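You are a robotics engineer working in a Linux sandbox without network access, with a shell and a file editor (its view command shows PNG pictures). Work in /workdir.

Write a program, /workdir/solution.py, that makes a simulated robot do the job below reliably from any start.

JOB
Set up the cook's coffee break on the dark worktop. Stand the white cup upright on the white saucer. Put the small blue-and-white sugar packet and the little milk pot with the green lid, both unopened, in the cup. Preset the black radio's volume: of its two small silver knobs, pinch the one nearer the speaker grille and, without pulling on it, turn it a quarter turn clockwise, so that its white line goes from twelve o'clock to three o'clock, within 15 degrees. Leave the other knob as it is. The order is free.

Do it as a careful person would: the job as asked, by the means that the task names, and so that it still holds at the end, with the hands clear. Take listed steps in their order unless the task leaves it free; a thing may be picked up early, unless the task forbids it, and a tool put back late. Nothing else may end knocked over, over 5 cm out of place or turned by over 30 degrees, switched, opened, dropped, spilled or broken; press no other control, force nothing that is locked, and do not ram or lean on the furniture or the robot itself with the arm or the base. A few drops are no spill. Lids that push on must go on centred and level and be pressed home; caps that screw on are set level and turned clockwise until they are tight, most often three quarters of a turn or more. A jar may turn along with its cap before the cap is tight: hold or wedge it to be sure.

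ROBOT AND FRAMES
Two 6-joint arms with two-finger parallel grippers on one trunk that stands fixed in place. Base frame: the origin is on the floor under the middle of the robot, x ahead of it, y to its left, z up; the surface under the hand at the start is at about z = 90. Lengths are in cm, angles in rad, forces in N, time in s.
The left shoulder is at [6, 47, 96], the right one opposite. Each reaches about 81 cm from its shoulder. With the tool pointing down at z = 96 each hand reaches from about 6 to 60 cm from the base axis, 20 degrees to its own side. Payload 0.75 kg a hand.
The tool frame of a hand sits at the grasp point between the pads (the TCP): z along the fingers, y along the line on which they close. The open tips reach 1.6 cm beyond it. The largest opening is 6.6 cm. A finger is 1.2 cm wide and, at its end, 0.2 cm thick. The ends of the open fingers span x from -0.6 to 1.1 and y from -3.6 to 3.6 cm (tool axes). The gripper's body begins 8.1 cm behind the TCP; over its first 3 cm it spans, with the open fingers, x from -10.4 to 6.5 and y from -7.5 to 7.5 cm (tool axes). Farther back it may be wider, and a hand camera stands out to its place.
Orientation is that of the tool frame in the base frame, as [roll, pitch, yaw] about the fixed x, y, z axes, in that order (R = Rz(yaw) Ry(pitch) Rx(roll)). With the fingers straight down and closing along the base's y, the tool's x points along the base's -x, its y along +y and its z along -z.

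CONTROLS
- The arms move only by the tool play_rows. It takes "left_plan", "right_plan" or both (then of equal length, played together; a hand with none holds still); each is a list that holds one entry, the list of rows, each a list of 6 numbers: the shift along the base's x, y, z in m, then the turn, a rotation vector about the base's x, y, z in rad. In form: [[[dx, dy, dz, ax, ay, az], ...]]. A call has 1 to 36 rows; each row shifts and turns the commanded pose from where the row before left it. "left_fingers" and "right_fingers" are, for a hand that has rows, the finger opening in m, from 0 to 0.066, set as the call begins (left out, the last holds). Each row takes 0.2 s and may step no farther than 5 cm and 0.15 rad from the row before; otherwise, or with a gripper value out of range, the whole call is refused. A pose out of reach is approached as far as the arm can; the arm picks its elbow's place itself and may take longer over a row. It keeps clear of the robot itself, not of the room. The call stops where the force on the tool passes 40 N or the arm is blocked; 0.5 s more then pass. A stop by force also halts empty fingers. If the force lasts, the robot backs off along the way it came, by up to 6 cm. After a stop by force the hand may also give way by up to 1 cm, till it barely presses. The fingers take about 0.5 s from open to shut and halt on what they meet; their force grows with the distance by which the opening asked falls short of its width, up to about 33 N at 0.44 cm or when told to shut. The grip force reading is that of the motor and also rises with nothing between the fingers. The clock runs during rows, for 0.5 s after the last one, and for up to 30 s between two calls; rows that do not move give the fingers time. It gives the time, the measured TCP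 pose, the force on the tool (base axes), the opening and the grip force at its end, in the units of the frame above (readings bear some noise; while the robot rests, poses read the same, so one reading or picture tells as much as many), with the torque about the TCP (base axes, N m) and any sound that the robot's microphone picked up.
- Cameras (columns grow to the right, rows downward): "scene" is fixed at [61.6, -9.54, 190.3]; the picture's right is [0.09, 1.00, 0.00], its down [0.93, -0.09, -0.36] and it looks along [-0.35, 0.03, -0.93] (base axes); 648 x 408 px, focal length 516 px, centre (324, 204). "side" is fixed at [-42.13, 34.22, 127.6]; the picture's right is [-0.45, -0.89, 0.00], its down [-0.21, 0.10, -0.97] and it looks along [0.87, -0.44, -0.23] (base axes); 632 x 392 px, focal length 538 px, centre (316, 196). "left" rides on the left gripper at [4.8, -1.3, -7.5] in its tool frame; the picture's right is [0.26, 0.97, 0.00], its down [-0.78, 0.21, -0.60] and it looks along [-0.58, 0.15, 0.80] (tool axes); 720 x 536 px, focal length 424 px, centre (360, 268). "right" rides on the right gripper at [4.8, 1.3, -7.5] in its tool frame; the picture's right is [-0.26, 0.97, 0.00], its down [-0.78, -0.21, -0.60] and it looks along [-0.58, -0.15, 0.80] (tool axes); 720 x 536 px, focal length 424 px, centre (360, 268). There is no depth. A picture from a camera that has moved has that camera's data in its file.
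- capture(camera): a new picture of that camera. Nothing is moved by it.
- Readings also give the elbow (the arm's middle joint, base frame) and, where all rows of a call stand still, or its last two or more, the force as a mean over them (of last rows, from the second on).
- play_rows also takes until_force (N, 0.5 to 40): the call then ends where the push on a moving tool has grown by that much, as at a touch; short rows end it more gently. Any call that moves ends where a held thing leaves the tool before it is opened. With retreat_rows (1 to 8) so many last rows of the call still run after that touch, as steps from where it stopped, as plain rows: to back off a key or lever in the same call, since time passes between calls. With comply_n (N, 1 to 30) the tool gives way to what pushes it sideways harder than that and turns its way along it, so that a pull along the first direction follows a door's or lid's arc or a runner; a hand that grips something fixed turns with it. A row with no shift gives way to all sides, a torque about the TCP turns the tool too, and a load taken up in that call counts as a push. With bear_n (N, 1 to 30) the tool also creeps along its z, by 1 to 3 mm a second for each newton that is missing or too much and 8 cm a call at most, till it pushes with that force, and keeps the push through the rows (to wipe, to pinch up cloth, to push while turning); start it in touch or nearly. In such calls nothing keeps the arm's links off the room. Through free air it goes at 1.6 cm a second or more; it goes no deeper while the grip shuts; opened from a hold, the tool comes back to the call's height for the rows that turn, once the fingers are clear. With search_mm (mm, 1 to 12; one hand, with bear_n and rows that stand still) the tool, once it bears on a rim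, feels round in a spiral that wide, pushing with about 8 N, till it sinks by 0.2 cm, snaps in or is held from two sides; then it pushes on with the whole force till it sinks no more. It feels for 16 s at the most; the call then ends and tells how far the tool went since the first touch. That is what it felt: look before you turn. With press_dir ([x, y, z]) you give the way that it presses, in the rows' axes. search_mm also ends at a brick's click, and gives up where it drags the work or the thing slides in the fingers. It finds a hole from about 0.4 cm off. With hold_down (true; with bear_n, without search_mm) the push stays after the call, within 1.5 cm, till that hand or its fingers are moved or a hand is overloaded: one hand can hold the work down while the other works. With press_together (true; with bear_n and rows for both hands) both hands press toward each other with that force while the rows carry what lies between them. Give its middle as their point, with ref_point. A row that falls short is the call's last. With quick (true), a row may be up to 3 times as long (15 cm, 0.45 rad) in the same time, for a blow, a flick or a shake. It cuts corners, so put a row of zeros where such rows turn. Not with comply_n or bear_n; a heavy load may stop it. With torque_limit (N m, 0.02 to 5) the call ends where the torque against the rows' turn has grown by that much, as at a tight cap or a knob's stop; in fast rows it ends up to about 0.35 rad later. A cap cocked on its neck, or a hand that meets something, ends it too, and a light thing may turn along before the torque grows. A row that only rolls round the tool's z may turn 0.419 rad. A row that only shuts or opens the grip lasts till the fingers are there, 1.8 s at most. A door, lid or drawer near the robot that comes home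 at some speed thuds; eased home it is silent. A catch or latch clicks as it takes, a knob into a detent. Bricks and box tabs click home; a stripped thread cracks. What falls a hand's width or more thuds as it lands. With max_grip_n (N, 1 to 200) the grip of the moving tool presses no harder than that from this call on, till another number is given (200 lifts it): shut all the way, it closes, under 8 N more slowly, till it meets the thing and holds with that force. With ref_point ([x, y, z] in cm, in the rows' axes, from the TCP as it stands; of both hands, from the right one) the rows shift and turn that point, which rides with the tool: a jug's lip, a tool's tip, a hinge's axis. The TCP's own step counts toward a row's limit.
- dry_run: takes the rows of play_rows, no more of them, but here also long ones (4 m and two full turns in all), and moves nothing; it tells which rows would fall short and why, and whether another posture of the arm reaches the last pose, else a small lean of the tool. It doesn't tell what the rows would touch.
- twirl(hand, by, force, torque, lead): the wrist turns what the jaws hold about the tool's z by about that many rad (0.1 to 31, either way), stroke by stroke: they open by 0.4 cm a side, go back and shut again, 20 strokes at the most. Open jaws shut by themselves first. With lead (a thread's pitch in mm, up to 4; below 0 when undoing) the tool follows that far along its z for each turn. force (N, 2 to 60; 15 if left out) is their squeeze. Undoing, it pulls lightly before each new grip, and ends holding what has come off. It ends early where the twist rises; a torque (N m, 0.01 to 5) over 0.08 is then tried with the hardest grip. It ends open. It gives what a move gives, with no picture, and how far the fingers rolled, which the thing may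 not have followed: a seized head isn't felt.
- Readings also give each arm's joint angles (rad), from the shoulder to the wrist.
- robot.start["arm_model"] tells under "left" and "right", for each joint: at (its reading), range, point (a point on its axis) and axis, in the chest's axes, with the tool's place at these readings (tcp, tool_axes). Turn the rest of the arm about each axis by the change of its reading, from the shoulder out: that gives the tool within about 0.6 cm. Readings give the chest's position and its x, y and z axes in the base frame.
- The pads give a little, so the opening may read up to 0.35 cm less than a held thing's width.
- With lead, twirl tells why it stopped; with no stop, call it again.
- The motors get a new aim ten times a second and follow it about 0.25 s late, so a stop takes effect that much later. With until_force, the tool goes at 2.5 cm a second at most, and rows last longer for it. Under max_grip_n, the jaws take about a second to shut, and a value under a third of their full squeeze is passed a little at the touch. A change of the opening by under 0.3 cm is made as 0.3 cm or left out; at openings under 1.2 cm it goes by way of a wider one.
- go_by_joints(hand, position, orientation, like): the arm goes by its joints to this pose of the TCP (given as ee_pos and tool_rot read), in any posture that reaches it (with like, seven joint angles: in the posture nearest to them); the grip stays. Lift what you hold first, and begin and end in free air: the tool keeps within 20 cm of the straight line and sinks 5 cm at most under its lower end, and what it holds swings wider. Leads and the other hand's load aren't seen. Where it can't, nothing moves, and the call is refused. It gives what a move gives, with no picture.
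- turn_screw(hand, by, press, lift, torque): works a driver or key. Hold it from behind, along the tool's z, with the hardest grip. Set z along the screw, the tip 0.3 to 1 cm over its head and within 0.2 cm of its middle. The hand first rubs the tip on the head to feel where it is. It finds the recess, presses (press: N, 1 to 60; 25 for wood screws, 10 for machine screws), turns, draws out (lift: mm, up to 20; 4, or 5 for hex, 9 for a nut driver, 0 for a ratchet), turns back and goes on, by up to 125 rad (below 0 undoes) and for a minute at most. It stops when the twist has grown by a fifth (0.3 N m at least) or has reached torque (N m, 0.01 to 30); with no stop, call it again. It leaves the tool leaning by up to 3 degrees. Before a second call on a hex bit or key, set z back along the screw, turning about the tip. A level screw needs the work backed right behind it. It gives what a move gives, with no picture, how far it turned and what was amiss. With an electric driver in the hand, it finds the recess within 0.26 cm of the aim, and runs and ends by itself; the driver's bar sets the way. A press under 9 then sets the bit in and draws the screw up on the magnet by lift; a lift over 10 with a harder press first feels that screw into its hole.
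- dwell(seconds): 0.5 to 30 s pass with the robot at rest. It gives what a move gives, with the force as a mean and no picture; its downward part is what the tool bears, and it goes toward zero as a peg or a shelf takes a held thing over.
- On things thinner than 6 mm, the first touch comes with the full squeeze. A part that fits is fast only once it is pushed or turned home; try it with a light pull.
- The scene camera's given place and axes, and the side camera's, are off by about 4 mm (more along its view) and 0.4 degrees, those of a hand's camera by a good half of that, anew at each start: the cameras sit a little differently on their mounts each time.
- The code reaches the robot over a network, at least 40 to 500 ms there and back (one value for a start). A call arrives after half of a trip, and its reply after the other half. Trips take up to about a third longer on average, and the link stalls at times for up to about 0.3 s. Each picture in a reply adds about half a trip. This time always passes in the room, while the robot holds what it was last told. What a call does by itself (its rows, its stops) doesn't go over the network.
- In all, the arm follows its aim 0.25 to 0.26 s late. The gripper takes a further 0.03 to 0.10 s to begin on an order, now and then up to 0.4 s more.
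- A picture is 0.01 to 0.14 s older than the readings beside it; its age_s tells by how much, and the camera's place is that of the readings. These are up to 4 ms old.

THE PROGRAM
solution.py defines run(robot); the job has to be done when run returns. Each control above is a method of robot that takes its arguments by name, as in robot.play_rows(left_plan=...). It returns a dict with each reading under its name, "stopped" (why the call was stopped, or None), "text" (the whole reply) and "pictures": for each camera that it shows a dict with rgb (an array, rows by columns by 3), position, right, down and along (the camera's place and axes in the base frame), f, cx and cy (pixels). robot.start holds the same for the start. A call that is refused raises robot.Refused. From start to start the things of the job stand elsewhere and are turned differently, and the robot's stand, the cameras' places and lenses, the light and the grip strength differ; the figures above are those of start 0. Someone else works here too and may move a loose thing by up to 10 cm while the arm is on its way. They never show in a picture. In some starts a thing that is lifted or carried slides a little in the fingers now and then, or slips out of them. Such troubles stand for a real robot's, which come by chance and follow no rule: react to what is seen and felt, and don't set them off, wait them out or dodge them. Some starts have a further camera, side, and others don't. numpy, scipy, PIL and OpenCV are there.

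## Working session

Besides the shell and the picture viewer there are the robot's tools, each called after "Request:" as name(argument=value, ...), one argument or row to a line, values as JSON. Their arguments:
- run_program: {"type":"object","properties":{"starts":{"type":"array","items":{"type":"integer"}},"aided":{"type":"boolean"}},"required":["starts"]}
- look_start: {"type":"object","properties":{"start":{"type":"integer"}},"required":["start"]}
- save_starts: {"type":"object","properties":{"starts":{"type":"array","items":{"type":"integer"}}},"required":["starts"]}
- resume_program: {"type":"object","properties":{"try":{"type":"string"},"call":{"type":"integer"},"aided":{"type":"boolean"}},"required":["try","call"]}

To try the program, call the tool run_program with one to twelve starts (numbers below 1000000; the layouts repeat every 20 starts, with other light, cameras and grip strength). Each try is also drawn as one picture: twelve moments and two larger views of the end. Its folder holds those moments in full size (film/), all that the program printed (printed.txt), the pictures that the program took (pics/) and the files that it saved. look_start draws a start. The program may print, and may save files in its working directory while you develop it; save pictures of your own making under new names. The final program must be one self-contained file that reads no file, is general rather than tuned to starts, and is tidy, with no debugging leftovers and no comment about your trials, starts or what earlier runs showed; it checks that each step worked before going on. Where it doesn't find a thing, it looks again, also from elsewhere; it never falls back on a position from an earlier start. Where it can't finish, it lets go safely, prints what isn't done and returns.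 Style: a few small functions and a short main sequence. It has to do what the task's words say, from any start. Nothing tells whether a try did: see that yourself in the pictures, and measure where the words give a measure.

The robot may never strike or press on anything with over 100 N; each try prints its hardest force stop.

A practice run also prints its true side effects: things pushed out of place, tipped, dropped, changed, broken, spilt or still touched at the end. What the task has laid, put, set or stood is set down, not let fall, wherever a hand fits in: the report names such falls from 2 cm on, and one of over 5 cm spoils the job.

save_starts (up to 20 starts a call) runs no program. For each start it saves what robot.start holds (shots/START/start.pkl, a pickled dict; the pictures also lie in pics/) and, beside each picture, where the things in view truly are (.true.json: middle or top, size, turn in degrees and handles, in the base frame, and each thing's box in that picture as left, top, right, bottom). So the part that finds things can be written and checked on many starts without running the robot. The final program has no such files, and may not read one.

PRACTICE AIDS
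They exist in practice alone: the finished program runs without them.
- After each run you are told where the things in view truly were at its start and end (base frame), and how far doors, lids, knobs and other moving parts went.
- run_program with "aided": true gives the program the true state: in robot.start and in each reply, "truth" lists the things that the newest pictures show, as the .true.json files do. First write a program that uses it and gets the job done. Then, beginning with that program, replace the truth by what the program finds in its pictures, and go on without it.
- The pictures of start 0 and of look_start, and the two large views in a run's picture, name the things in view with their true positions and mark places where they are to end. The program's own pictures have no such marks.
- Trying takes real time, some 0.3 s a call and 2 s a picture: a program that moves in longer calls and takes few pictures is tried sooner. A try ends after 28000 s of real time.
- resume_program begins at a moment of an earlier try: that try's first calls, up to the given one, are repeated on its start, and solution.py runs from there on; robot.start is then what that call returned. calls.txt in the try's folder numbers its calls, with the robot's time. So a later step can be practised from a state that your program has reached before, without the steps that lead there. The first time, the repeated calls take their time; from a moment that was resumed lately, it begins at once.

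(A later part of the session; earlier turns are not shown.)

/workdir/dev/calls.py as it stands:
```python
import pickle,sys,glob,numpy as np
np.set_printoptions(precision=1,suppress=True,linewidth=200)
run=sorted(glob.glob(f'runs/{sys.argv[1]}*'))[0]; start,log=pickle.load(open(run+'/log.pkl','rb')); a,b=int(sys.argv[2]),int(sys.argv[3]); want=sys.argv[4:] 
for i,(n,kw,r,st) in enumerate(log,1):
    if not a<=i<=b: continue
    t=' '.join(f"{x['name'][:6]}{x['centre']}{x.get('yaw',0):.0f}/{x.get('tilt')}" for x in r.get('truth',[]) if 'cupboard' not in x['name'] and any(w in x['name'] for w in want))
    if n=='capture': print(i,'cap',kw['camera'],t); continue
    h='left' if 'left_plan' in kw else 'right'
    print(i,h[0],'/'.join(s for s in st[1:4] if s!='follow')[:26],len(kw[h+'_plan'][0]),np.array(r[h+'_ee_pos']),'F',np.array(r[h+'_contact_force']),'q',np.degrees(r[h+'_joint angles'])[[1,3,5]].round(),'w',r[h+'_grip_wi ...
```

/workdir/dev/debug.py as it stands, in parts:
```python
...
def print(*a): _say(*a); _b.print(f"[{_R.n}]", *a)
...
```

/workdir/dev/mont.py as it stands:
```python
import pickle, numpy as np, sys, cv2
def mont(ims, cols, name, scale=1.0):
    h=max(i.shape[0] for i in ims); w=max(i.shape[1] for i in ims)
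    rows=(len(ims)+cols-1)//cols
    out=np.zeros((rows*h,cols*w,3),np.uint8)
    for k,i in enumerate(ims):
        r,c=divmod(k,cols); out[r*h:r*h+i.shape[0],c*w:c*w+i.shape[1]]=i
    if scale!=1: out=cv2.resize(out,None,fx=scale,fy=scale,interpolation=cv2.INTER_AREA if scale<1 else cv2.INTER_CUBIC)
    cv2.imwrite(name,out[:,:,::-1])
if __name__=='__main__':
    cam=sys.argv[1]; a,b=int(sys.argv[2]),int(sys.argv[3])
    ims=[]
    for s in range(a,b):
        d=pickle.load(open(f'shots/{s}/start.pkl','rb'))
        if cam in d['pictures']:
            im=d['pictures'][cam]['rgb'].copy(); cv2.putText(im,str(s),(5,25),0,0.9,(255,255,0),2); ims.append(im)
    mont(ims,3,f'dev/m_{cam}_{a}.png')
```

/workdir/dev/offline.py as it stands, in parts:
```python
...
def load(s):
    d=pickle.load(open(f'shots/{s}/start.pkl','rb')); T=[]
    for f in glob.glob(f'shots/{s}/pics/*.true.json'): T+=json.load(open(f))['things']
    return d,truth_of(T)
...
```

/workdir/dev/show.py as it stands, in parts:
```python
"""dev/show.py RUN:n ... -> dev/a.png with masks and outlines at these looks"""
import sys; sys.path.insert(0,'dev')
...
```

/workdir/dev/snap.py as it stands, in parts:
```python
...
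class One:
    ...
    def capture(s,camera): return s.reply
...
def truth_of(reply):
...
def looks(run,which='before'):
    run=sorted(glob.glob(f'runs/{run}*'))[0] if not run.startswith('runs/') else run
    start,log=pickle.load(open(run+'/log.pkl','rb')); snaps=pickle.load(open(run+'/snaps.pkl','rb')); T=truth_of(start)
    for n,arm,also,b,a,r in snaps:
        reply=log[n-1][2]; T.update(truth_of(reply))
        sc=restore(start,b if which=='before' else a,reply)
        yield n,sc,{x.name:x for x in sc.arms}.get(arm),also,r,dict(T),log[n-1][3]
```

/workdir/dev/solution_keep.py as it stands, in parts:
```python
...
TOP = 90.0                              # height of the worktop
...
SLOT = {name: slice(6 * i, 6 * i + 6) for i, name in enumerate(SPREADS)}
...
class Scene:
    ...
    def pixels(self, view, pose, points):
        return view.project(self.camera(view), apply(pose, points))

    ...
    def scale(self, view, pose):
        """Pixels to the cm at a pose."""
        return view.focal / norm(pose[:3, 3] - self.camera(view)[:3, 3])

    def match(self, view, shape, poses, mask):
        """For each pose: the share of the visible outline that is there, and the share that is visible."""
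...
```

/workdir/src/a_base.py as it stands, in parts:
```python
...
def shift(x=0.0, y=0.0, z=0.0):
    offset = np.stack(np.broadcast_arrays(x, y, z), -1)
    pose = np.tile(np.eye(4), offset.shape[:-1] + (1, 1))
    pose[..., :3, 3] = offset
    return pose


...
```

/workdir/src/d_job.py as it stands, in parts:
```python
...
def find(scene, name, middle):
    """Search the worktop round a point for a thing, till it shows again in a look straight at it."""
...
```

Request:
run_program(
  starts=[40,41,42,43,44,46,47,53],
  aided=true,
)

```text
start 40: the program ran to its end; ended at 2236 s after 996 calls; force stops 0; side effects: coffee cup1 tipped; picture: runs/018_start40/film.png
truly, at the start (base frame, cm): coffee cup middle [44.5, 24.3, 93.3], turned -11.0 degrees; saucer by the waffle iron middle [43.2, -10.3, 90.9], turned 46.0 degrees; sugar cube pack middle [30.6, 20.2, 90.6], turned -15.0 degrees; milk portion middle [47.5, 13.2, 90.8], turned 127.0 degrees; radio volume knob middle [54.1, 9.8, 95.6], turned to 0.0 degrees (shut 0.0, open 270.0); radio middle [59.2, 15.0, 99.6], turned -90.0 degrees; radio tuning knob middle [54.1, 5.1, 95.6], turned to 0.0 degrees (shut 0.0, open 270.0); kettle switch middle [57.9, -26.0, 93.8], turned to 0.0 degrees (shut 0.0, open 14.0); kettle lid middle [68.9, -27.3, 111.5], turned to -0.0 degrees (shut 0.0, open 82.0); far cupboard left drawer middle [46.0, 34.5, 76.4], slid to 0.0 (shut 0.0, open 39.0)
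truly, at the end (base frame, cm): coffee cup middle [46.0, 19.9, 92.6], turned -10.0 degrees; saucer by the waffle iron middle [43.2, -10.3, 90.9], turned 46.0 degrees; sugar cube pack middle [38.2, 22.0, 90.6], turned -39.0 degrees; milk portion middle [47.5, 13.2, 90.8], turned 127.0 degrees; radio volume knob middle [54.2, 9.7, 95.6], turned to 89.7 degrees (shut 0.0, open 270.0); kettle switch middle [57.9, -26.0, 93.8], turned to 0.0 degrees (shut 0.0, open 14.0); far cupboard left drawer middle [46.0, 34.5, 76.4], slid to 0.0 (shut 0.0, open 39.0)
truly, parts that move: radio volume knob turns from 0 (shut) to 270 (open) degrees: 0 at the start, 0 to 89.7 on the way, 89.7 at the end; radio tuning knob turns from 0 (shut) to 270 (open) degrees: 0 at the start, 0 to 0 on the way, 0 at the end; kettle switch turns from 0 (shut) to 14 (open) degrees: 0 at the start, 0 to 0 on the way, 0 at the end; kettle lid turns from 0 (shut) to 82 (open) degrees: -0 at the start, -0 to -0 on the way, -0 at the end; far cupboard left drawer slides from 0 (shut) to 390 (open) mm: 0 at the start, 0 to 0 on the way, 0 at the end; far cupboard right drawer slides from 0 (shut) to 390 (open) mm: 0 at the start, 0 to 0 on the way, 0 at the end
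[28] Looking again, since what the hand held has slipped out
[57] Looking again, since what the hand held has slipped out
[99] Looking again, since not found: cup
[138] Looking again, since not found: cup
[177] Looking again, since not found: cup
[216] Looking again, since not found: cup
[255] Looking again, since not found: cup
[294] Looking again, since not found: cup
[333] Looking again, since not found: cup
[372] Looking again, since not found: cup
[411] Looking again, since not found: cup
[450] Looking again, since not found: cup
[520] Looking again, since not found: cup
[559] Looking again, since not found: cup
[598] Looking again, since not found: cup
[637] Looking again, since not found: cup
[676] Looking again, since not found: cup
[715] Looking again, since not found: cup
[754] Looking again, since not found: cup
[793] Looking again, since not found: cup
[832] Looking again, since not found: cup
[871] Looking again, since not found: cup
[910] Looking again, since not found: cup
[949] Looking again, since not found: cup
[992] Not done: the sugar packet in the cup; the milk pot in the cup; the cup on the saucer

start 41: the program ran to its end; ended at 1443 s after 523 calls; force stops 0; side effects: none; picture: runs/018_start41/film.png
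truly, at the start (base frame, cm): coffee cup middle [32.8, 8.2, 93.3], turned -26.0 degrees; saucer by the waffle iron middle [42.2, -19.5, 90.9], turned 173.0 degrees; sugar cube pack middle [39.1, -4.7, 90.6], turned -137.0 degrees; milk portion middle [46.3, 7.5, 90.8], turned 24.0 degrees; radio volume knob middle [54.1, -5.2, 95.6], turned to 0.0 degrees (shut 0.0, open 270.0); radio tuning knob middle [54.1, -9.9, 95.6], turned to 0.0 degrees (shut 0.0, open 270.0); radio middle [59.2, 0.0, 99.6], turned -90.0 degrees; radio cord middle [61.3, -17.4, 91.3]; far cupboard left drawer middle [46.0, 19.5, 76.4], slid to 0.0 (shut 0.0, open 39.0)
truly, at the end (base frame, cm): coffee cup middle [43.9, -20.1, 94.1], turned -45.0 degrees; saucer by the waffle iron middle [42.2, -19.5, 90.9], turned 173.0 degrees; sugar cube pack middle [43.2, -18.9, 92.0], turned -161.0 degrees; milk portion middle [42.4, -18.5, 94.0], turned 176.0 degrees; radio volume knob middle [54.1, -5.2, 95.6], turned to 89.5 degrees (shut 0.0, open 270.0); kettle switch middle [57.9, -41.0, 93.8], turned to 0.0 degrees (shut 0.0, open 14.0); far cupboard right drawer middle [46.0, -39.1, 76.4], slid to 0.0 (shut 0.0, open 39.0); kettle lid middle [68.9, -42.4, 111.5], turned to -0.0 degrees (shut 0.0, open 82.0)
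truly, parts that move: radio volume knob turns from 0 (shut) to 270 (open) degrees: 0 at the start, 0 to 89.5 on the way, 89.5 at the end; radio tuning knob turns from 0 (shut) to 270 (open) degrees: 0 at the start, 0 to 0 on the way, 0 at the end; far cupboard left drawer slides from 0 (shut) to 390 (open) mm: 0 at the start, 0 to 0 on the way, 0 at the end; kettle switch turns from 0 (shut) to 14 (open) degrees: 0 at the start, 0 to 0 on the way, 0 at the end; far cupboard right drawer slides from 0 (shut) to 390 (open) mm: 0 at the start, 0 to 0 on the way, 0 at the end; kettle lid turns from 0 (shut) to 82 (open) degrees: -0 at the start, -0 to -0 on the way, -0 at the end; coffee drawers top drawer slides from 0 (shut) to 390 (open) mm: 0 at the start, 0 to 0 on the way, 0 at the end
[31] Looking again, since what the hand held has slipped out
[60] Looking again, since what the hand held has slipped out
[109] Looking again, since what the hand held has slipped out
[154] Looking again, since the milk does not show in the cup
[196] Looking again, since the milk does not show in the cup
[238] Looking again, since the milk does not show in the cup
[350] Looking again, since the milk does not show in the cup
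[391] Looking again, since the milk does not show in the cup
[432] Looking again, since the milk does not show in the cup
[473] Looking again, since the milk does not show in the cup
[517] Not done: the milk pot in the cup

start 42: the program ran to its end; ended at 2725 s after 959 calls; force stops 0; side effects: coffee cup was let fall 2 cm into its place; picture: runs/018_start42/film.png
truly, at the start (base frame, cm): coffee cup middle [31.2, -5.6, 93.3], turned 61.0 degrees; saucer by the waffle iron middle [35.9, -39.3, 90.9], turned 9.0 degrees; sugar cube pack middle [33.8, -16.7, 90.6], turned -126.0 degrees; milk portion middle [45.0, -10.2, 90.8], turned 156.0 degrees; radio volume knob middle [54.1, -20.2, 95.6], turned to 0.0 degrees (shut 0.0, open 270.0); radio tuning knob middle [54.1, -24.9, 95.6], turned to 0.0 degrees (shut 0.0, open 270.0); radio middle [59.2, -15.0, 99.6], turned -90.0 degrees
truly, at the end (base frame, cm): coffee cup middle [35.4, -28.0, 93.5], turned 66.0 degrees; saucer by the waffle iron middle [35.9, -39.3, 90.9], turned 9.0 degrees; sugar cube pack middle [34.5, -29.6, 92.0], turned -98.0 degrees; milk portion middle [35.6, -12.3, 90.8], turned 104.0 degrees; radio volume knob middle [54.1, -20.2, 95.6], turned to 90.5 degrees (shut 0.0, open 270.0); kettle switch middle [57.9, -56.0, 93.8], turned to 0.0 degrees (shut 0.0, open 14.0); radio tuning knob middle [54.1, -24.9, 95.6], turned to 0.0 degrees (shut 0.0, open 270.0); far cupboard right drawer middle [46.0, -54.1, 76.4], slid to 0.0 (shut 0.0, open 39.0); radio cord middle [61.3, -32.4, 91.3]; kettle lid middle [68.9, -57.3, 111.5], turned to -0.0 degrees (shut 0.0, open 82.0)
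truly, parts that move: radio volume knob turns from 0 (shut) to 270 (open) degrees: 0 at the start, 0 to 90.9 on the way, 90.5 at the end; radio tuning knob turns from 0 (shut) to 270 (open) degrees: 0 at the start, 0 to 0 on the way, 0 at the end; kettle switch turns from 0 (shut) to 14 (open) degrees: 0 at the start, 0 to 0 on the way, 0 at the end; far cupboard right drawer slides from 0 (shut) to 390 (open) mm: 0 at the start, 0 to 0 on the way, 0 at the end; kettle lid turns from 0 (shut) to 82 (open) degrees: -0 at the start, -0 to -0 on the way, -0 at the end; far cupboard left drawer slides from 0 (shut) to 390 (open) mm: 0 at the start, 0 to 0 on the way, 0 at the end; coffee drawers top drawer slides from 0 (shut) to 390 (open) mm: 0 at the start, 0 to 0 on the way, 0 at the end
[45] Looking again, since what the hand held has slipped out
[88] Looking again, since the milk does not show in the cup
[128] Looking again, since the milk does not show in the cup
[168] Looking again, since the milk does not show in the cup
[215] Looking again, since what the hand held has slipped out
[275] Looking again, since not found: cup
[332] Looking again, since not found: cup
[389] Looking again, since not found: cup
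[491] Looking again, since not found: cup
[550] Looking again, since not found: cup
[609] Looking again, since not found: cup
[666] Looking again, since not found: cup
[723] Looking again, since not found: cup
[780] Looking again, since not found: cup
[837] Looking again, since not found: cup
[894] Looking again, since not found: cup
[955] Not done: the milk pot in the cup; the cup on the saucer

start 43: the program ran to its end; ended at 3740 s after 1366 calls; force stops 0; side effects: coffee cup1 tipped; picture: runs/018_start43/film.png
truly, at the start (base frame, cm): coffee cup middle [44.1, 24.1, 93.3], turned 147.0 degrees; saucer by the waffle iron middle [34.6, -6.3, 90.9], turned -170.0 degrees; sugar cube pack middle [30.8, 11.8, 90.6], turned -132.0 degrees; milk portion middle [40.8, 13.9, 90.8], turned 86.0 degrees; radio volume knob middle [54.1, 9.8, 95.6], turned to 0.0 degrees (shut 0.0, open 270.0); radio middle [59.2, 15.0, 99.6], turned -90.0 degrees; radio tuning knob middle [54.1, 5.1, 95.6], turned to 0.0 degrees (shut 0.0, open 270.0); kettle switch middle [57.9, -26.0, 93.8], turned to 0.0 degrees (shut 0.0, open 14.0); kettle lid middle [68.9, -27.3, 111.5], turned to -0.0 degrees (shut 0.0, open 82.0)
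truly, at the end (base frame, cm): coffee cup middle [35.5, 9.9, 92.6], turned 140.0 degrees; saucer by the waffle iron middle [34.6, -6.3, 90.9], turned -171.0 degrees; sugar cube pack middle [44.4, 8.4, 90.6], turned 79.0 degrees; milk portion middle [42.4, 13.0, 90.8], turned -90.0 degrees; radio volume knob middle [54.7, 8.9, 95.6], turned to 89.6 degrees (shut 0.0, open 270.0); kettle switch middle [57.9, -26.0, 93.8], turned to 0.0 degrees (shut 0.0, open 14.0); far cupboard left drawer middle [46.0, 34.5, 76.4], slid to 0.0 (shut 0.0, open 39.0)
truly, parts that move: radio volume knob turns from 0 (shut) to 270 (open) degrees: 0 at the start, 0 to 89.6 on the way, 89.6 at the end; radio tuning knob turns from 0 (shut) to 270 (open) degrees: 0 at the start, 0 to 0.5 on the way, 0 at the end; kettle switch turns from 0 (shut) to 14 (open) degrees: 0 at the start, 0 to 0 on the way, 0 at the end; kettle lid turns from 0 (shut) to 82 (open) degrees: -0 at the start, -0 to -0 on the way, -0 at the end; far cupboard left drawer slides from 0 (shut) to 390 (open) mm: 0 at the start, 0 to 0 on the way, 0 at the end; far cupboard right drawer slides from 0 (shut) to 390 (open) mm: 0 at the start, 0 to 0 on the way, 0 at the end; coffee drawers top drawer slides from 0 (shut) to 390 (open) mm: 0 at the start, 0 to 0 on the way, 0 at the end
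[27] Looking again, since what the hand held has slipped out
[74] Looking again, since what the hand held has slipped out
[121] Looking again, since the milk does not show in the cup
[163] Looking again, since the milk does not show in the cup
[207] Looking again, since the milk does not show in the cup
[259] Looking again, since what the hand held has slipped out
[325] Looking again, since not found: cup
[388] Looking again, since not found: cup
[451] Looking again, since not found: cup
[527] Looking again, since the left arm did not finish a move (out of reach)
[604] Looking again, since the grip on the knob missed
[681] Looking again, since the grip on the knob missed
[758] Looking again, since the grip on the knob missed
[824] Looking again, since not found: cup
[887] Looking again, since not found: cup
[950] Looking again, since not found: cup
[1013] Looking again, since not found: cup
[1076] Looking again, since not found: cup
[1139] Looking again, since not found: cup
[1202] Looking again, since not found: cup
[1265] Looking again, since not found: cup
[1360] Not done: the milk pot in the cup; the cup on the saucer

start 44: the program ran to its end; ended at 1320 s after 451 calls; force stops 0; side effects: coffee cup1 tipped; coffee cup1 was dropped, not set down; coffee cup was let fall 5 cm into its place; picture: runs/018_start44/film.png
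truly, at the start (base frame, cm): coffee cup middle [43.6, 29.5, 93.3], turned 53.0 degrees; saucer by the waffle iron middle [40.4, -5.9, 90.9], turned -72.0 degrees; sugar cube pack middle [44.8, 17.1, 90.6], turned 83.0 degrees; milk portion middle [55.8, 19.5, 90.8], turned 102.0 degrees; radio volume knob middle [59.1, 14.8, 95.6], turned to 0.0 degrees (shut 0.0, open 270.0); radio middle [64.2, 20.0, 99.6], turned -90.0 degrees; radio tuning knob middle [59.1, 10.1, 95.6], turned to 0.0 degrees (shut 0.0, open 270.0)
truly, at the end (base frame, cm): coffee cup middle [42.5, 10.1, 92.6], turned 8.0 degrees; saucer by the waffle iron middle [40.4, -5.9, 90.9], turned -72.0 degrees; sugar cube pack middle [41.4, 8.4, 92.2], turned 6.0 degrees; milk portion middle [40.9, 11.5, 91.3], turned 105.0 degrees; radio volume knob middle [59.2, 14.7, 95.6], turned to 90.4 degrees (shut 0.0, open 270.0)
truly, parts that move: radio volume knob turns from 0 (shut) to 270 (open) degrees: 0 at the start, 0 to 90.4 on the way, 90.4 at the end; radio tuning knob turns from 0 (shut) to 270 (open) degrees: 0 at the start, 0 to 0 on the way, 0 at the end; far cupboard left drawer slides from 0 (shut) to 390 (open) mm: 0 at the start, 0 to 0 on the way, 0 at the end; kettle switch turns from 0 (shut) to 14 (open) degrees: 0 at the start, 0 to 0 on the way, 0 at the end; far cupboard right drawer slides from 0 (shut) to 390 (open) mm: 0 at the start, 0 to 0 on the way, 0 at the end; kettle lid turns from 0 (shut) to 82 (open) degrees: -0 at the start, -0 to -0 on the way, -0 at the end; coffee drawers top drawer slides from 0 (shut) to 390 (open) mm: 0 at the start, 0 to 0 on the way, 0 at the end
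[28] Looking again, since what the hand held has slipped out
[97] Looking again, since what the hand held has slipped out
[139] Looking again, since not found: cup
[178] Looking again, since not found: cup
[217] Looking again, since not found: cup
[287] Looking again, since not found: cup
[326] Looking again, since not found: cup
[365] Looking again, since not found: cup
[404] Looking again, since not found: cup
[447] Not done: the cup on the saucer

start 46: the program ran to its end; ended at 1476 s after 509 calls; force stops 0; side effects: none; picture: runs/018_start46/film.png
truly, at the start (base frame, cm): coffee cup middle [39.0, 28.9, 93.3], turned 154.0 degrees; saucer by the waffle iron middle [36.0, -6.9, 90.9], turned -81.0 degrees; sugar cube pack middle [37.9, 18.6, 90.6], turned 174.0 degrees; milk portion middle [52.0, 19.5, 90.8], turned 72.0 degrees; radio volume knob middle [59.1, 14.8, 95.6], turned to 0.0 degrees (shut 0.0, open 270.0); radio tuning knob middle [59.1, 10.1, 95.6], turned to 0.0 degrees (shut 0.0, open 270.0); radio middle [64.2, 20.0, 99.6], turned -90.0 degrees
truly, at the end (base frame, cm): coffee cup middle [35.2, -5.8, 94.1], turned 124.0 degrees; saucer by the waffle iron middle [36.0, -6.9, 90.9], turned -81.0 degrees; sugar cube pack middle [36.3, -7.4, 92.0], turned 125.0 degrees; milk portion middle [49.9, 2.4, 91.4], turned -153.0 degrees; radio volume knob middle [59.1, 14.8, 95.6], turned to 90.1 degrees (shut 0.0, open 270.0)
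truly, parts that move: radio volume knob turns from 0 (shut) to 270 (open) degrees: 0 at the start, 0 to 90.1 on the way, 90.1 at the end; radio tuning knob turns from 0 (shut) to 270 (open) degrees: 0 at the start, 0 to 0 on the way, 0 at the end; far cupboard left drawer slides from 0 (shut) to 390 (open) mm: 0 at the start, 0 to 0 on the way, 0 at the end; kettle switch turns from 0 (shut) to 14 (open) degrees: 0 at the start, 0 to 0 on the way, 0 at the end; far cupboard right drawer slides from 0 (shut) to 390 (open) mm: 0 at the start, 0 to 0 on the way, 0 at the end; kettle lid turns from 0 (shut) to 82 (open) degrees: -0 at the start, -0 to -0 on the way, -0 at the end; coffee drawers top drawer slides from 0 (shut) to 390 (open) mm: 0 at the start, 0 to 0 on the way, 0 at the end
[46] Looking again, since what the hand held has slipped out
[91] Looking again, since the milk does not show in the cup
[133] Looking again, since the milk does not show in the cup
[175] Looking again, since the milk does not show in the cup
[225] Looking again, since what the hand held has slipped out
[333] Looking again, since the milk does not show in the cup
[374] Looking again, since the milk does not show in the cup
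[415] Looking again, since the milk does not show in the cup
[456] Looking again, since the milk does not show in the cup
[505] Not done: the milk pot in the cup

start 47: the program ran to its end; ended at 820 s after 327 calls; force stops 0; side effects: none; picture: runs/018_start47/film.png
truly, at the start (base frame, cm): coffee cup middle [35.5, 6.1, 93.3], turned 91.0 degrees; saucer by the waffle iron middle [40.4, -24.3, 90.9], turned 40.0 degrees; sugar cube pack middle [32.1, -6.3, 90.6], turned 74.0 degrees; milk portion middle [49.5, 3.6, 90.8], turned 153.0 degrees; radio volume knob middle [54.1, -10.2, 95.6], turned to 0.0 degrees (shut 0.0, open 270.0); radio tuning knob middle [54.1, -14.9, 95.6], turned to 0.0 degrees (shut 0.0, open 270.0); radio middle [59.2, -5.0, 99.6], turned -90.0 degrees; radio cord middle [61.3, -22.4, 91.3]; kettle switch middle [57.9, -46.0, 93.8], turned to 0.0 degrees (shut 0.0, open 14.0)
truly, at the end (base frame, cm): coffee cup middle [40.4, -23.1, 94.1], turned 87.0 degrees; saucer by the waffle iron middle [40.4, -24.3, 90.9], turned 40.0 degrees; sugar cube pack middle [40.5, -24.5, 92.0], turned 61.0 degrees; milk portion middle [40.5, -24.8, 93.4], turned 167.0 degrees; radio volume knob middle [54.2, -10.1, 95.6], turned to 89.9 degrees (shut 0.0, open 270.0); kettle switch middle [57.9, -46.0, 93.8], turned to 0.0 degrees (shut 0.0, open 14.0); kettle lid middle [68.9, -47.4, 111.5], turned to -0.0 degrees (shut 0.0, open 82.0); kettle middle [67.2, -49.6, 101.4], turned -125.0 degrees
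truly, parts that move: radio volume knob turns from 0 (shut) to 270 (open) degrees: 0 at the start, 0 to 89.9 on the way, 89.9 at the end; radio tuning knob turns from 0 (shut) to 270 (open) degrees: 0 at the start, 0 to 0 on the way, 0 at the end; kettle switch turns from 0 (shut) to 14 (open) degrees: 0 at the start, 0 to 0 on the way, 0 at the end; far cupboard right drawer slides from 0 (shut) to 390 (open) mm: 0 at the start, 0 to 0 on the way, 0 at the end; kettle lid turns from 0 (shut) to 82 (open) degrees: -0 at the start, -0 to -0 on the way, -0 at the end; far cupboard left drawer slides from 0 (shut) to 390 (open) mm: 0 at the start, 0 to 0 on the way, 0 at the end; coffee drawers top drawer slides from 0 (shut) to 390 (open) mm: 0 at the start, 0 to 0 on the way, 0 at the end
[27] Looking again, since what the hand held has slipped out
[93] Looking again, since what the hand held has slipped out
[133] Looking again, since not found: cup
[170] Looking again, since not found: cup
[231] Looking again, since not found: cup, saucer
[323] The coffee break is set up.

start 53: the program ran to its end; ended at 1429 s after 481 calls; force stops 0; side effects: coffee cup1 tipped; coffee cup was let fall 4 cm into its place; picture: runs/018_start53/film.png
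truly, at the start (base frame, cm): coffee cup middle [41.0, 25.7, 93.3], turned -6.0 degrees; saucer by the waffle iron middle [35.8, -14.1, 90.9], turned 119.0 degrees; sugar cube pack middle [30.7, 12.7, 90.6], turned 23.0 degrees; milk portion middle [39.8, 10.9, 90.8], turned -129.0 degrees; radio volume knob middle [54.1, 9.8, 95.6], turned to 0.0 degrees (shut 0.0, open 270.0); radio middle [59.2, 15.0, 99.6], turned -90.0 degrees; radio tuning knob middle [54.1, 5.1, 95.6], turned to 0.0 degrees (shut 0.0, open 270.0); kettle switch middle [57.9, -26.0, 93.8], turned to 0.0 degrees (shut 0.0, open 14.0); kettle lid middle [68.9, -27.3, 111.5], turned to -0.0 degrees (shut 0.0, open 82.0); kettle middle [67.2, -29.6, 101.4], turned -125.0 degrees
truly, at the end (base frame, cm): coffee cup middle [41.0, 15.4, 92.6], turned 6.0 degrees; saucer by the waffle iron middle [35.8, -14.1, 90.9], turned 119.0 degrees; sugar cube pack middle [39.7, 13.9, 91.1], turned -79.0 degrees; milk portion middle [35.2, 15.5, 91.4], turned 34.0 degrees; radio volume knob middle [54.1, 9.8, 95.6], turned to 89.9 degrees (shut 0.0, open 270.0); kettle switch middle [57.9, -26.0, 93.8], turned to 0.0 degrees (shut 0.0, open 14.0)
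truly, parts that move: radio volume knob turns from 0 (shut) to 270 (open) degrees: 0 at the start, 0 to 89.9 on the way, 89.9 at the end; radio tuning knob turns from 0 (shut) to 270 (open) degrees: 0 at the start, 0 to 0 on the way, 0 at the end; kettle switch turns from 0 (shut) to 14 (open) degrees: 0 at the start, 0 to 0 on the way, 0 at the end; kettle lid turns from 0 (shut) to 82 (open) degrees: -0 at the start, -0 to -0 on the way, -0 at the end; far cupboard left drawer slides from 0 (shut) to 390 (open) mm: 0 at the start, 0 to 0 on the way, 0 at the end; far cupboard right drawer slides from 0 (shut) to 390 (open) mm: 0 at the start, 0 to 0 on the way, 0 at the end; coffee drawers top drawer slides from 0 (shut) to 390 (open) mm: 0 at the start, 0 to 0 on the way, 0 at the end
[28] Looking again, since what the hand held has slipped out
[95] Looking again, since what the hand held has slipped out
[141] Looking again, since not found: cup
[184] Looking again, since not found: cup
[227] Looking again, since not found: cup
[301] Looking again, since not found: cup
[344] Looking again, since not found: cup
[387] Looking again, since not found: cup
[430] Looking again, since not found: cup
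[477] Not done: the cup on the saucer
```

```bash
cd /workdir
cat > dev/rests.py <<'E'
import pickle,glob,sys,numpy as np
for run in sorted(sum((glob.glob(f'runs/{a}*') for a in sys.argv[1:]),[])):
    start,log=pickle.load(open(run+'/log.pkl','rb'))
    for i,(n,kw,r,st) in enumerate(log,1):
        if r.get('stopped') and ('INJ' in r['stopped'] or 'left the tool' in r['stopped']):
            w='cup' if 'carry' in st else r['stopped'].split()[3]; h='left' if 'left_plan' in kw else 'right'
            j=[k for k in range(i,len(log)) if log[k][0]=='capture'][0]
            print(run[5:],i,r['stopped'][17:],st[2:4],np.round(r[h+'_ee_pos']),'->',j+1,[(t['name'][:5],t['centre'],t['tilt']) for t in log[j][2]['truth'] if t['name'] in('coffee cup','milk portion','sugar cube pack') and (w=='cup' or w in t['name'])])
E
python dev/rests.py 018
```

```text
018_start40 27 sugar at row 6 of 14 ['travel', 'drop_in_cup'] [ 41.  23. 102.] -> 33 [('sugar', [38.2, 22.0, 90.6], 0)]
018_start40 56 cup at row 11 of 21 ['carry', 'move_cup'] [ 36.  10. 100.] -> 62 [('coffe', [46.0, 19.9, 92.6], 82), ('sugar', [38.2, 22.0, 90.6], 0), ('milk ', [47.5, 13.2, 90.8], 0)]
018_start41 30 sugar at row 4 of 9 ['travel', 'drop_in_cup'] [ 31.   9. 104.] -> 36 [('sugar', [36.7, 3.2, 90.6], 180)]
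018_start41 59 cup at row 2 of 16 ['carry', 'move_cup'] [ 28.   9. 100.] -> 65 [('coffe', [32.7, 8.3, 93.3], 0), ('sugar', [36.7, 3.2, 90.6], 180), ('milk ', [46.3, 7.5, 90.8], 0)]
018_start41 108 milk at row 5 of 10 ['travel', 'drop_in_cup'] [ 31.  10. 104.] -> 114 [('milk ', [30.2, 9.8, 93.2], 71)]
018_start42 44 milk at row 3 of 10 ['travel', 'drop_in_cup'] [ 33.  -8. 103.] -> 50 [('milk ', [35.6, -12.3, 90.8], 180)]
018_start42 214 cup at row 20 of 34 ['carry', 'move_cup'] [ 37. -35. 100.] -> 220 [('coffe', [35.4, -28.0, 93.5], 21), ('sugar', [34.5, -29.6, 92.0], 21), ('milk ', [35.6, -12.3, 90.8], 180)]
018_start43 26 sugar at row 3 of 11 ['glide', 'drop_in_cup'] [31. 12. 96.] -> 32 [('sugar', [30.8, 11.9, 90.6], 0)]
018_start43 73 milk at row 6 of 19 ['travel', 'drop_in_cup'] [ 44.  18. 103.] -> 79 [('milk ', [41.4, 12.0, 90.8], 180)]
018_start43 258 cup at row 21 of 33 ['carry', 'move_cup'] [ 33.  -3. 100.] -> 264 [('coffe', [40.0, 6.1, 92.6], 82), ('sugar', [40.6, 4.6, 92.1], 94), ('milk ', [41.4, 12.0, 90.8], 180)]
018_start44 27 sugar at row 3 of 26 ['travel', 'drop_in_cup'] [ 44.  19. 100.] -> 33 [('sugar', [44.3, 17.6, 90.6], 0)]
018_start44 96 cup at row 20 of 35 ['carry', 'move_cup'] [ 38.   1. 100.] -> 102 [('coffe', [44.3, 10.7, 92.6], 82), ('sugar', [42.7, 9.3, 92.2], 92), ('milk ', [43.0, 12.2, 91.3], 3)]
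018_start46 45 milk at row 5 of 19 ['travel', 'drop_in_cup'] [ 50.  21. 100.] -> 51 [('milk ', [40.4, 8.4, 91.4], 70)]
018_start46 224 cup at row 17 of 36 ['carry', 'move_cup'] [ 39.   9. 100.] -> 230 [('coffe', [40.2, 8.6, 93.3], 0), ('sugar', [41.3, 7.1, 91.2], 0), ('milk ', [49.9, 2.4, 91.4], 70)]
018_start47 26 sugar at row 2 of 11 ['glide', 'drop_in_cup'] [32. -6. 95.] -> 32 [('sugar', [32.1, -6.5, 90.6], 0)]
018_start47 92 cup at row 26 of 31 ['carry', 'move_cup'] [ 41. -28. 100.] -> 98 [('coffe', [40.0, -21.0, 94.1], 0), ('sugar', [39.8, -22.4, 92.0], 0), ('milk ', [38.9, -22.2, 93.4], 0)]
018_start53 27 sugar at row 5 of 16 ['travel', 'drop_in_cup'] [ 37.  20. 101.] -> 33 [('sugar', [34.2, 16.7, 90.6], 0)]
018_start53 94 cup at row 6 of 29 ['carry', 'move_cup'] [ 39.  24. 100.] -> 100 [('coffe', [41.0, 15.4, 92.6], 82), ('sugar', [39.7, 13.9, 91.1], 177), ('milk ', [35.2, 15.5, 91.4], 70)]
```

```bash
cd /workdir; python dev/calls.py 018_start46 46 330 milk | grep cap | awk '{print $1,$4,$5,$6,$7}' | uniq -f1 | head -20; cat > dev/crops.py <<'E'
"""dev/crops.py TRUTHNAME HALF RUN:a-b ... -> crops round the true place of a thing"""
import sys; sys.path.insert(0,'dev')
from snap import *
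from mont import mont
name=sys.argv[1]; half=float(sys.argv[2]); ims=[]
for spec in sys.argv[3:]:
    run,ns=spec.split(':'); a,b=map(int,ns.split('-'))
    for n,sc,arm,also,r,T,st in looks(run,'after'):
        if not a<=n<=b or name not in truth_of(sc.robot.reply): continue
        view=sc.capture(arm); im=sc.robot.reply['pictures'][arm.name if arm else 'scene']['rgb']
        p=shift(*T[name][:2],TOP+(3 if name=='cup' else 0.8)); c=sc.pixels(view,p,np.zeros((1,3)))[0]; s=half*sc.scale(view,p)
        if not np.isfinite(c).all(): continue
        k=90/s; crop=cv2.warpAffine(im,np.array([[k,0,90-k*c[0]],[0,k,90-k*c[1]]]),(180,180),flags=cv2.INTER_CUBIC)
        cv2.putText(crop,f'{run[-2:]} {n}',(3,12),0,0.45,(255,255,0),1); ims.append(crop)
mont(ims[:40],8,'dev/a.png',1)
E
python dev/crops.py milk 4 018_start42:50-75 018_start43:79-105 018_start46:51-80 018_start53:100-125
```

```text
51 milk p[40.4, 8.4, 91.4]111/70
230 milk p[49.9, 2.4, 91.4]-153/70
```

View /workdir/dev/a.png

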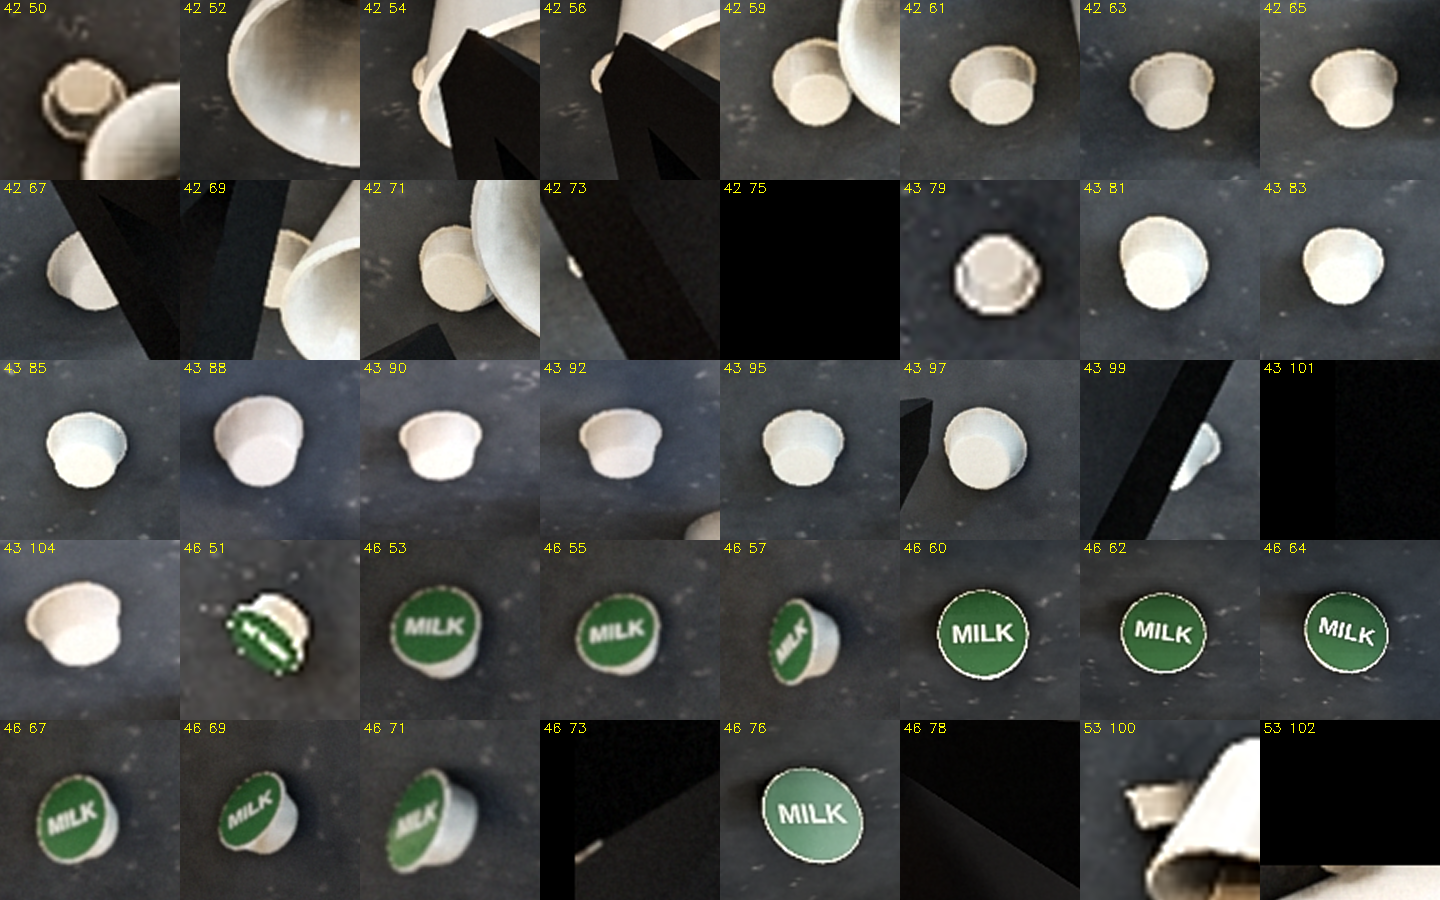

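```bash
cd /workdir; cat > /tmp/h.py <<'E'
import sys; sys.path.insert(0,'dev')
from snap import *
last=None
for n,sc,arm,also,r,T,st in looks(sys.argv[1],'after'):
    if int(sys.argv[2])<=n<=int(sys.argv[3]):
        errs={k[:3]:(sc.state[SLOT[k]][:2]-T[k][:2]).round(1).tolist() for k,v in r.items() if v and norm(sc.state[SLOT[k]][:2]-T[k][:2])>1.0}
        o=sc.state[:12]
        if errs or last is None or abs(o-last).max()>0.5: print(n,arm.name[0] if arm else 's',st[2:4],o.round(1),errs)
        last=o
E
python /tmp/h.py 018_start43 60 700 | cut -c1-200 | head -50
```

```text
64 l ['transfer', 'put_in_cup'] [-0.5  0.2 -0.6 -0.5 -0.8  2.1 -0.3 -0.1  0.3 -0.8  1.   3.1] {}
79 s ['survey', 'attempt'] [-0.4  0.2 -0.5 -0.5 -1.   2.1 -0.3 -0.   0.2 -0.8  1.   3.1] {'sug': [-3.1, 3.2]}
123 s ['survey', 'attempt'] [-0.4  0.3 -0.5 -0.5 -0.8  2.1 -0.3 -0.1  0.3 -0.8  1.   3. ] {'sug': [-3.1, 3.2]}
165 s ['survey', 'attempt'] [-0.4  0.3 -0.6 -0.6 -0.7  2.1 -0.4 -0.2  0.4 -0.9  0.9  3. ] {'sug': [-3.1, 3.2]}
209 s ['survey', 'attempt'] [-0.4  0.3 -0.6 -0.5 -0.7  2.1 -0.3 -0.1  0.3 -0.8  1.   3. ] {'sug': [-3.1, 3.2]}
598 l ['watch', 'stroke_knob'] [-0.4 -0.1  0.3 -0.6 -1.3  2.1 -0.2 -0.1  0.5 -1.   0.8  3. ] {}
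```

```bash
cd /workdir; grep -v TEXT runs/018_start43/detail.txt | awk -F'[][ ]' '($2>=515 && $2<=530) || ($2>=592 && $2<=606)|| ($2>=670 && $2<=683)' | cut -c1-220; python dev/calls.py 018_start43 519 528;  python dev/calls.py 018_start43 596 605
```

```text
[517 1408s] look look_at: left rad[55.  14.6 -0.5]
[517 1408s] line_angle read_knob: -1
[517 1408s] line_angle read_knob: -1
[517 1408s] plan_stroke stroke_knob: (np.float64(3.1), 'left', np.int64(32), array([-17, -10,  38]))
[519 1412s] look watch: left rad[55.1 14.6 -0.5]
[520 1413s] grip stroke_knob: left 3.8 -> 3.74
[521 1415s] glide stroke_knob: left off [-0.06 -0.12  0.44] at [51.2  9.6 96.3]
[522 1417s] glide stroke_knob: left off [-0.2  -0.09  0.33] at [53.2  9.6 96.3]
[523 1419s] glide stroke_knob: left off [-0.02  0.06  0.34] at [53.2  9.6 96.3]
[524 1421s] glide stroke_knob: left off [ 0.1  -0.02  0.36] at [53.2  9.5 96.3]
[525 1423s] grip stroke_knob: left 0.0 -> 2.69
[527 1429s] Looking again, since the left arm did not finish a move (out of reach)
[528 1430s] grip release: left 4.8 -> 4.8
[529 1433s] glide release: left off [ 0.39  0.58 -3.02] at [ 47.3   6.5 101.7]
[530 1436s] grip release: left 6.6 -> 6.59
[593 1612s] look look_at: right 
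[596 1621s] look look_at: left rad[54.8 14.3  1.5]
[596 1621s] line_angle read_knob: 34
[596 1621s] line_angle read_knob: 34
[596 1621s] plan_stroke stroke_knob: (np.float64(3.1), 'left', np.int64(32), array([-17, -10,  38]))
[598 1624s] look watch: left rad[54.8 14.2  1.6]
[599 1626s] grip stroke_knob: left 3.8 -> 3.78
[600 1628s] glide stroke_knob: left off [-0.32 -0.25  1.67] at [51.2  9.2 96.3]
[601 1630s] glide stroke_knob: left off [ 0.1  -0.06  1.57] at [53.2  9.2 96.3]
[602 1632s] glide stroke_knob: left off [0.1  0.11 1.64] at [53.2  9.2 96.3]
[603 1634s] glide stroke_knob: left off [0.1  0.18 1.63] at [53.2  9.1 96.3]
[604 1637s] grip stroke_knob: left 0.0 -> 1.36
[604 1637s] Looking again, since the grip on the knob missed
[605 1638s] grip release: left 2.4 -> 2.38
[606 1641s] glide release: left off [-0.43  0.18 -3.58] at [ 47.4   9.8 101.5]
[670 1823s] look look_at: right 
[673 1831s] look look_at: left rad[54.9 14.1  2. ]
[673 1831s] line_angle read_knob: 32
[673 1831s] line_angle read_knob: 32
[673 1831s] plan_stroke stroke_knob: (np.float64(3.1), 'left', np.int64(32), array([-17, -10,  38]))
[675 1835s] look watch: left rad[55.  14.1  2. ]
[676 1836s] grip stroke_knob: left 3.8 -> 3.74
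[677 1838s] glide stroke_knob: left off [-0.2  -0.26  1.6 ] at [51.4  9.  96.2]
[678 1841s] glide stroke_knob: left off [-0.01  0.    1.57] at [53.4  9.1 96.2]
[679 1843s] glide stroke_knob: left off [ 0.01 -0.3   1.59] at [53.4  9.1 96.2]
[680 1845s] glide stroke_knob: left off [ 0.1  -0.07  1.6 ] at [53.4  9.  96.3]
[681 1847s] grip stroke_knob: left 0.0 -> 2.11
[681 1847s] Looking again, since the grip on the knob missed
[682 1849s] grip release: left 3.1 -> 3.08
[683 1852s] glide release: left off [-0.22  0.46 -3.5 ] at [ 47.6   9.5 101.4]
519 cap left 
520 l grip/stroke_knob/set_volum 3 [49.5 10.1 96.6] F [-0.6 -1.9  6. ] q [22. 97. 36.] w 3.74 
521 l glide/stroke_knob 7 [51.3 10.1 96.8] F [-10.3  10.3   3.4] q [24. 94. 35.] w 3.74 
522 l glide/stroke_knob 8 [53.2 10.1 96.7] F [-12.1  11.6   4.1] q [26. 91. 34.] w 3.74 
523 l glide/stroke_knob 6 [53.4 10.2 96.7] F [-10.   12.6   5.9] q [27. 89. 36.] w 3.74 
524 l glide/stroke_knob 6 [53.5 10.1 96.7] F [-9.6 12.   6.7] q [28. 87. 39.] w 3.74 
525 l grip/stroke_knob/set_volum 3 [53.5 10.1 96.7] F [-10.9  10.4   7. ] q [28. 87. 39.] w 2.69 
526 l stroke_knob/set_volume 22 [53.6  9.4 98.6] F [-8.7 15.1 16.7] q [43. 62. 72.] w 2.73 
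527 l grip/stroke_knob/set_volum 3 [53.6  9.3 98.9] F [-1.2  1.5  0.4] q [43. 62. 72.] w 3.82 
528 l grip/release/let_go 3 [53.5  9.2 99.1] F [-4.8  5.4  1.4] q [42. 62. 72.] w 4.8 
596 cap left 
597 l travel/stroke_knob 15 [49.8  9.7 97.9] F [ 4.7 -7.2 11.9] q [23. 94. 39.] w 6.59 
598 cap left 
599 l grip/stroke_knob/set_volum 3 [49.8  9.7 97.8] F [0.3 1.3 9.2] q [23. 94. 39.] w 3.78 
600 l glide/stroke_knob 8 [51.4  9.5 98.2] F [-11.1   9.6  14.3] q [25. 91. 38.] w 3.78 
601 l glide/stroke_knob 9 [53.8  9.8 98. ] F [-12.5  11.8  14.9] q [27. 87. 37.] w 3.78 
602 l glide/stroke_knob 7 [53.7  9.9 98.1] F [-9.7 15.3 19.2] q [28. 85. 40.] w 3.78 
603 l glide/stroke_knob 7 [53.7 10.  98.1] F [-7.7 14.  21.9] q [28. 84. 42.] w 3.78 
604 l grip/stroke_knob/set_volum 3 [53.9 10.  98.4] F [-4.4  6.9 25.5] q [29. 83. 43.] w 1.36 
605 l grip/release/let_go 3 [53.8 10.  98.2] F [-4.7  8.8 22. ] q [29. 83. 43.] w 2.38 
```

```bash
cd /workdir; python - <<'E'
import re,glob,collections,numpy as np
D=collections.defaultdict(list)
for f in glob.glob('runs/01[3458]*/detail.txt'):
    for l in open(f):
        m=re.match(r'\[(\d+) .*glide (\w+): \w+ off \[(.*?)\]',l)
        if m: D[m[2]].append((round(float(np.linalg.norm([float(x) for x in m[3].split()])),2),f[5:16].replace('_start','/').rstrip('/')+':'+m[1]))
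for k,v in D.items(): v.sort(reverse=True); print(k,len(v),v[:7] if k!='stroke_knob' else v[10:18])
E
```

```text
take 125 [(0.52, '015/39:40'), (0.51, '015/22:64'), (0.45, '013/31:57'), (0.42, '013/35:57'), (0.4, '013/19:22'), (0.39, '014/37:59'), (0.39, '014/28:108')]
settle 142 [(1.56, '015/20:86'), (1.52, '015/20:87'), (1.0, '015/20:113'), (0.97, '015/20:114'), (0.96, '015/20:115'), (0.51, '013/33:59'), (0.42, '018/41:27')]
drop_in_cup 179 [(1.15, '013/29:29'), (0.85, '014/38:44'), (0.7, '013/19:26'), (0.69, '015/25:66'), (0.67, '015/25:84'), (0.66, '015/20:70'), (0.63, '014/38:48')]
release 129 [(3.61, '018/43:606'), (3.54, '018/43:683'), (3.44, '018/43:760'), (3.1, '018/43:529'), (2.45, '013/34:101'), (1.46, '018/43:261'), (1.12, '018/44:99')]
carry 52 [(2.42, '015/20:117'), (1.27, '013/34:97'), (1.02, '015/25:44'), (0.99, '013/35:61'), (0.91, '015/21:89'), (0.9, '013/34:66'), (0.82, '015/39:44')]
lower 172 [(1.19, '015/20:122'), (0.87, '015/25:151'), (0.86, '015/25:54'), (0.82, '014/32:72'), (0.78, '015/28:121'), (0.77, '015/22:126'), (0.76, '014/34:100')]
stroke_knob 381 [(1.44, '018/43:757'), (1.35, '018/43:755'), (0.99, '015/24:110'), (0.98, '015/23:132'), (0.92, '018/43:1342'), (0.91, '015/24:96'), (0.89, '018/43:1356'), (0.87, '015/23:146')]
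set_down 26 [(2.19, '013/28:89'), (1.22, '013/36:64'), (1.03, '013/26:67'), (0.94, '013/34:68'), (0.87, '013/28:88'), (0.62, '013/28:121'), (0.61, '013/35:66')]
```

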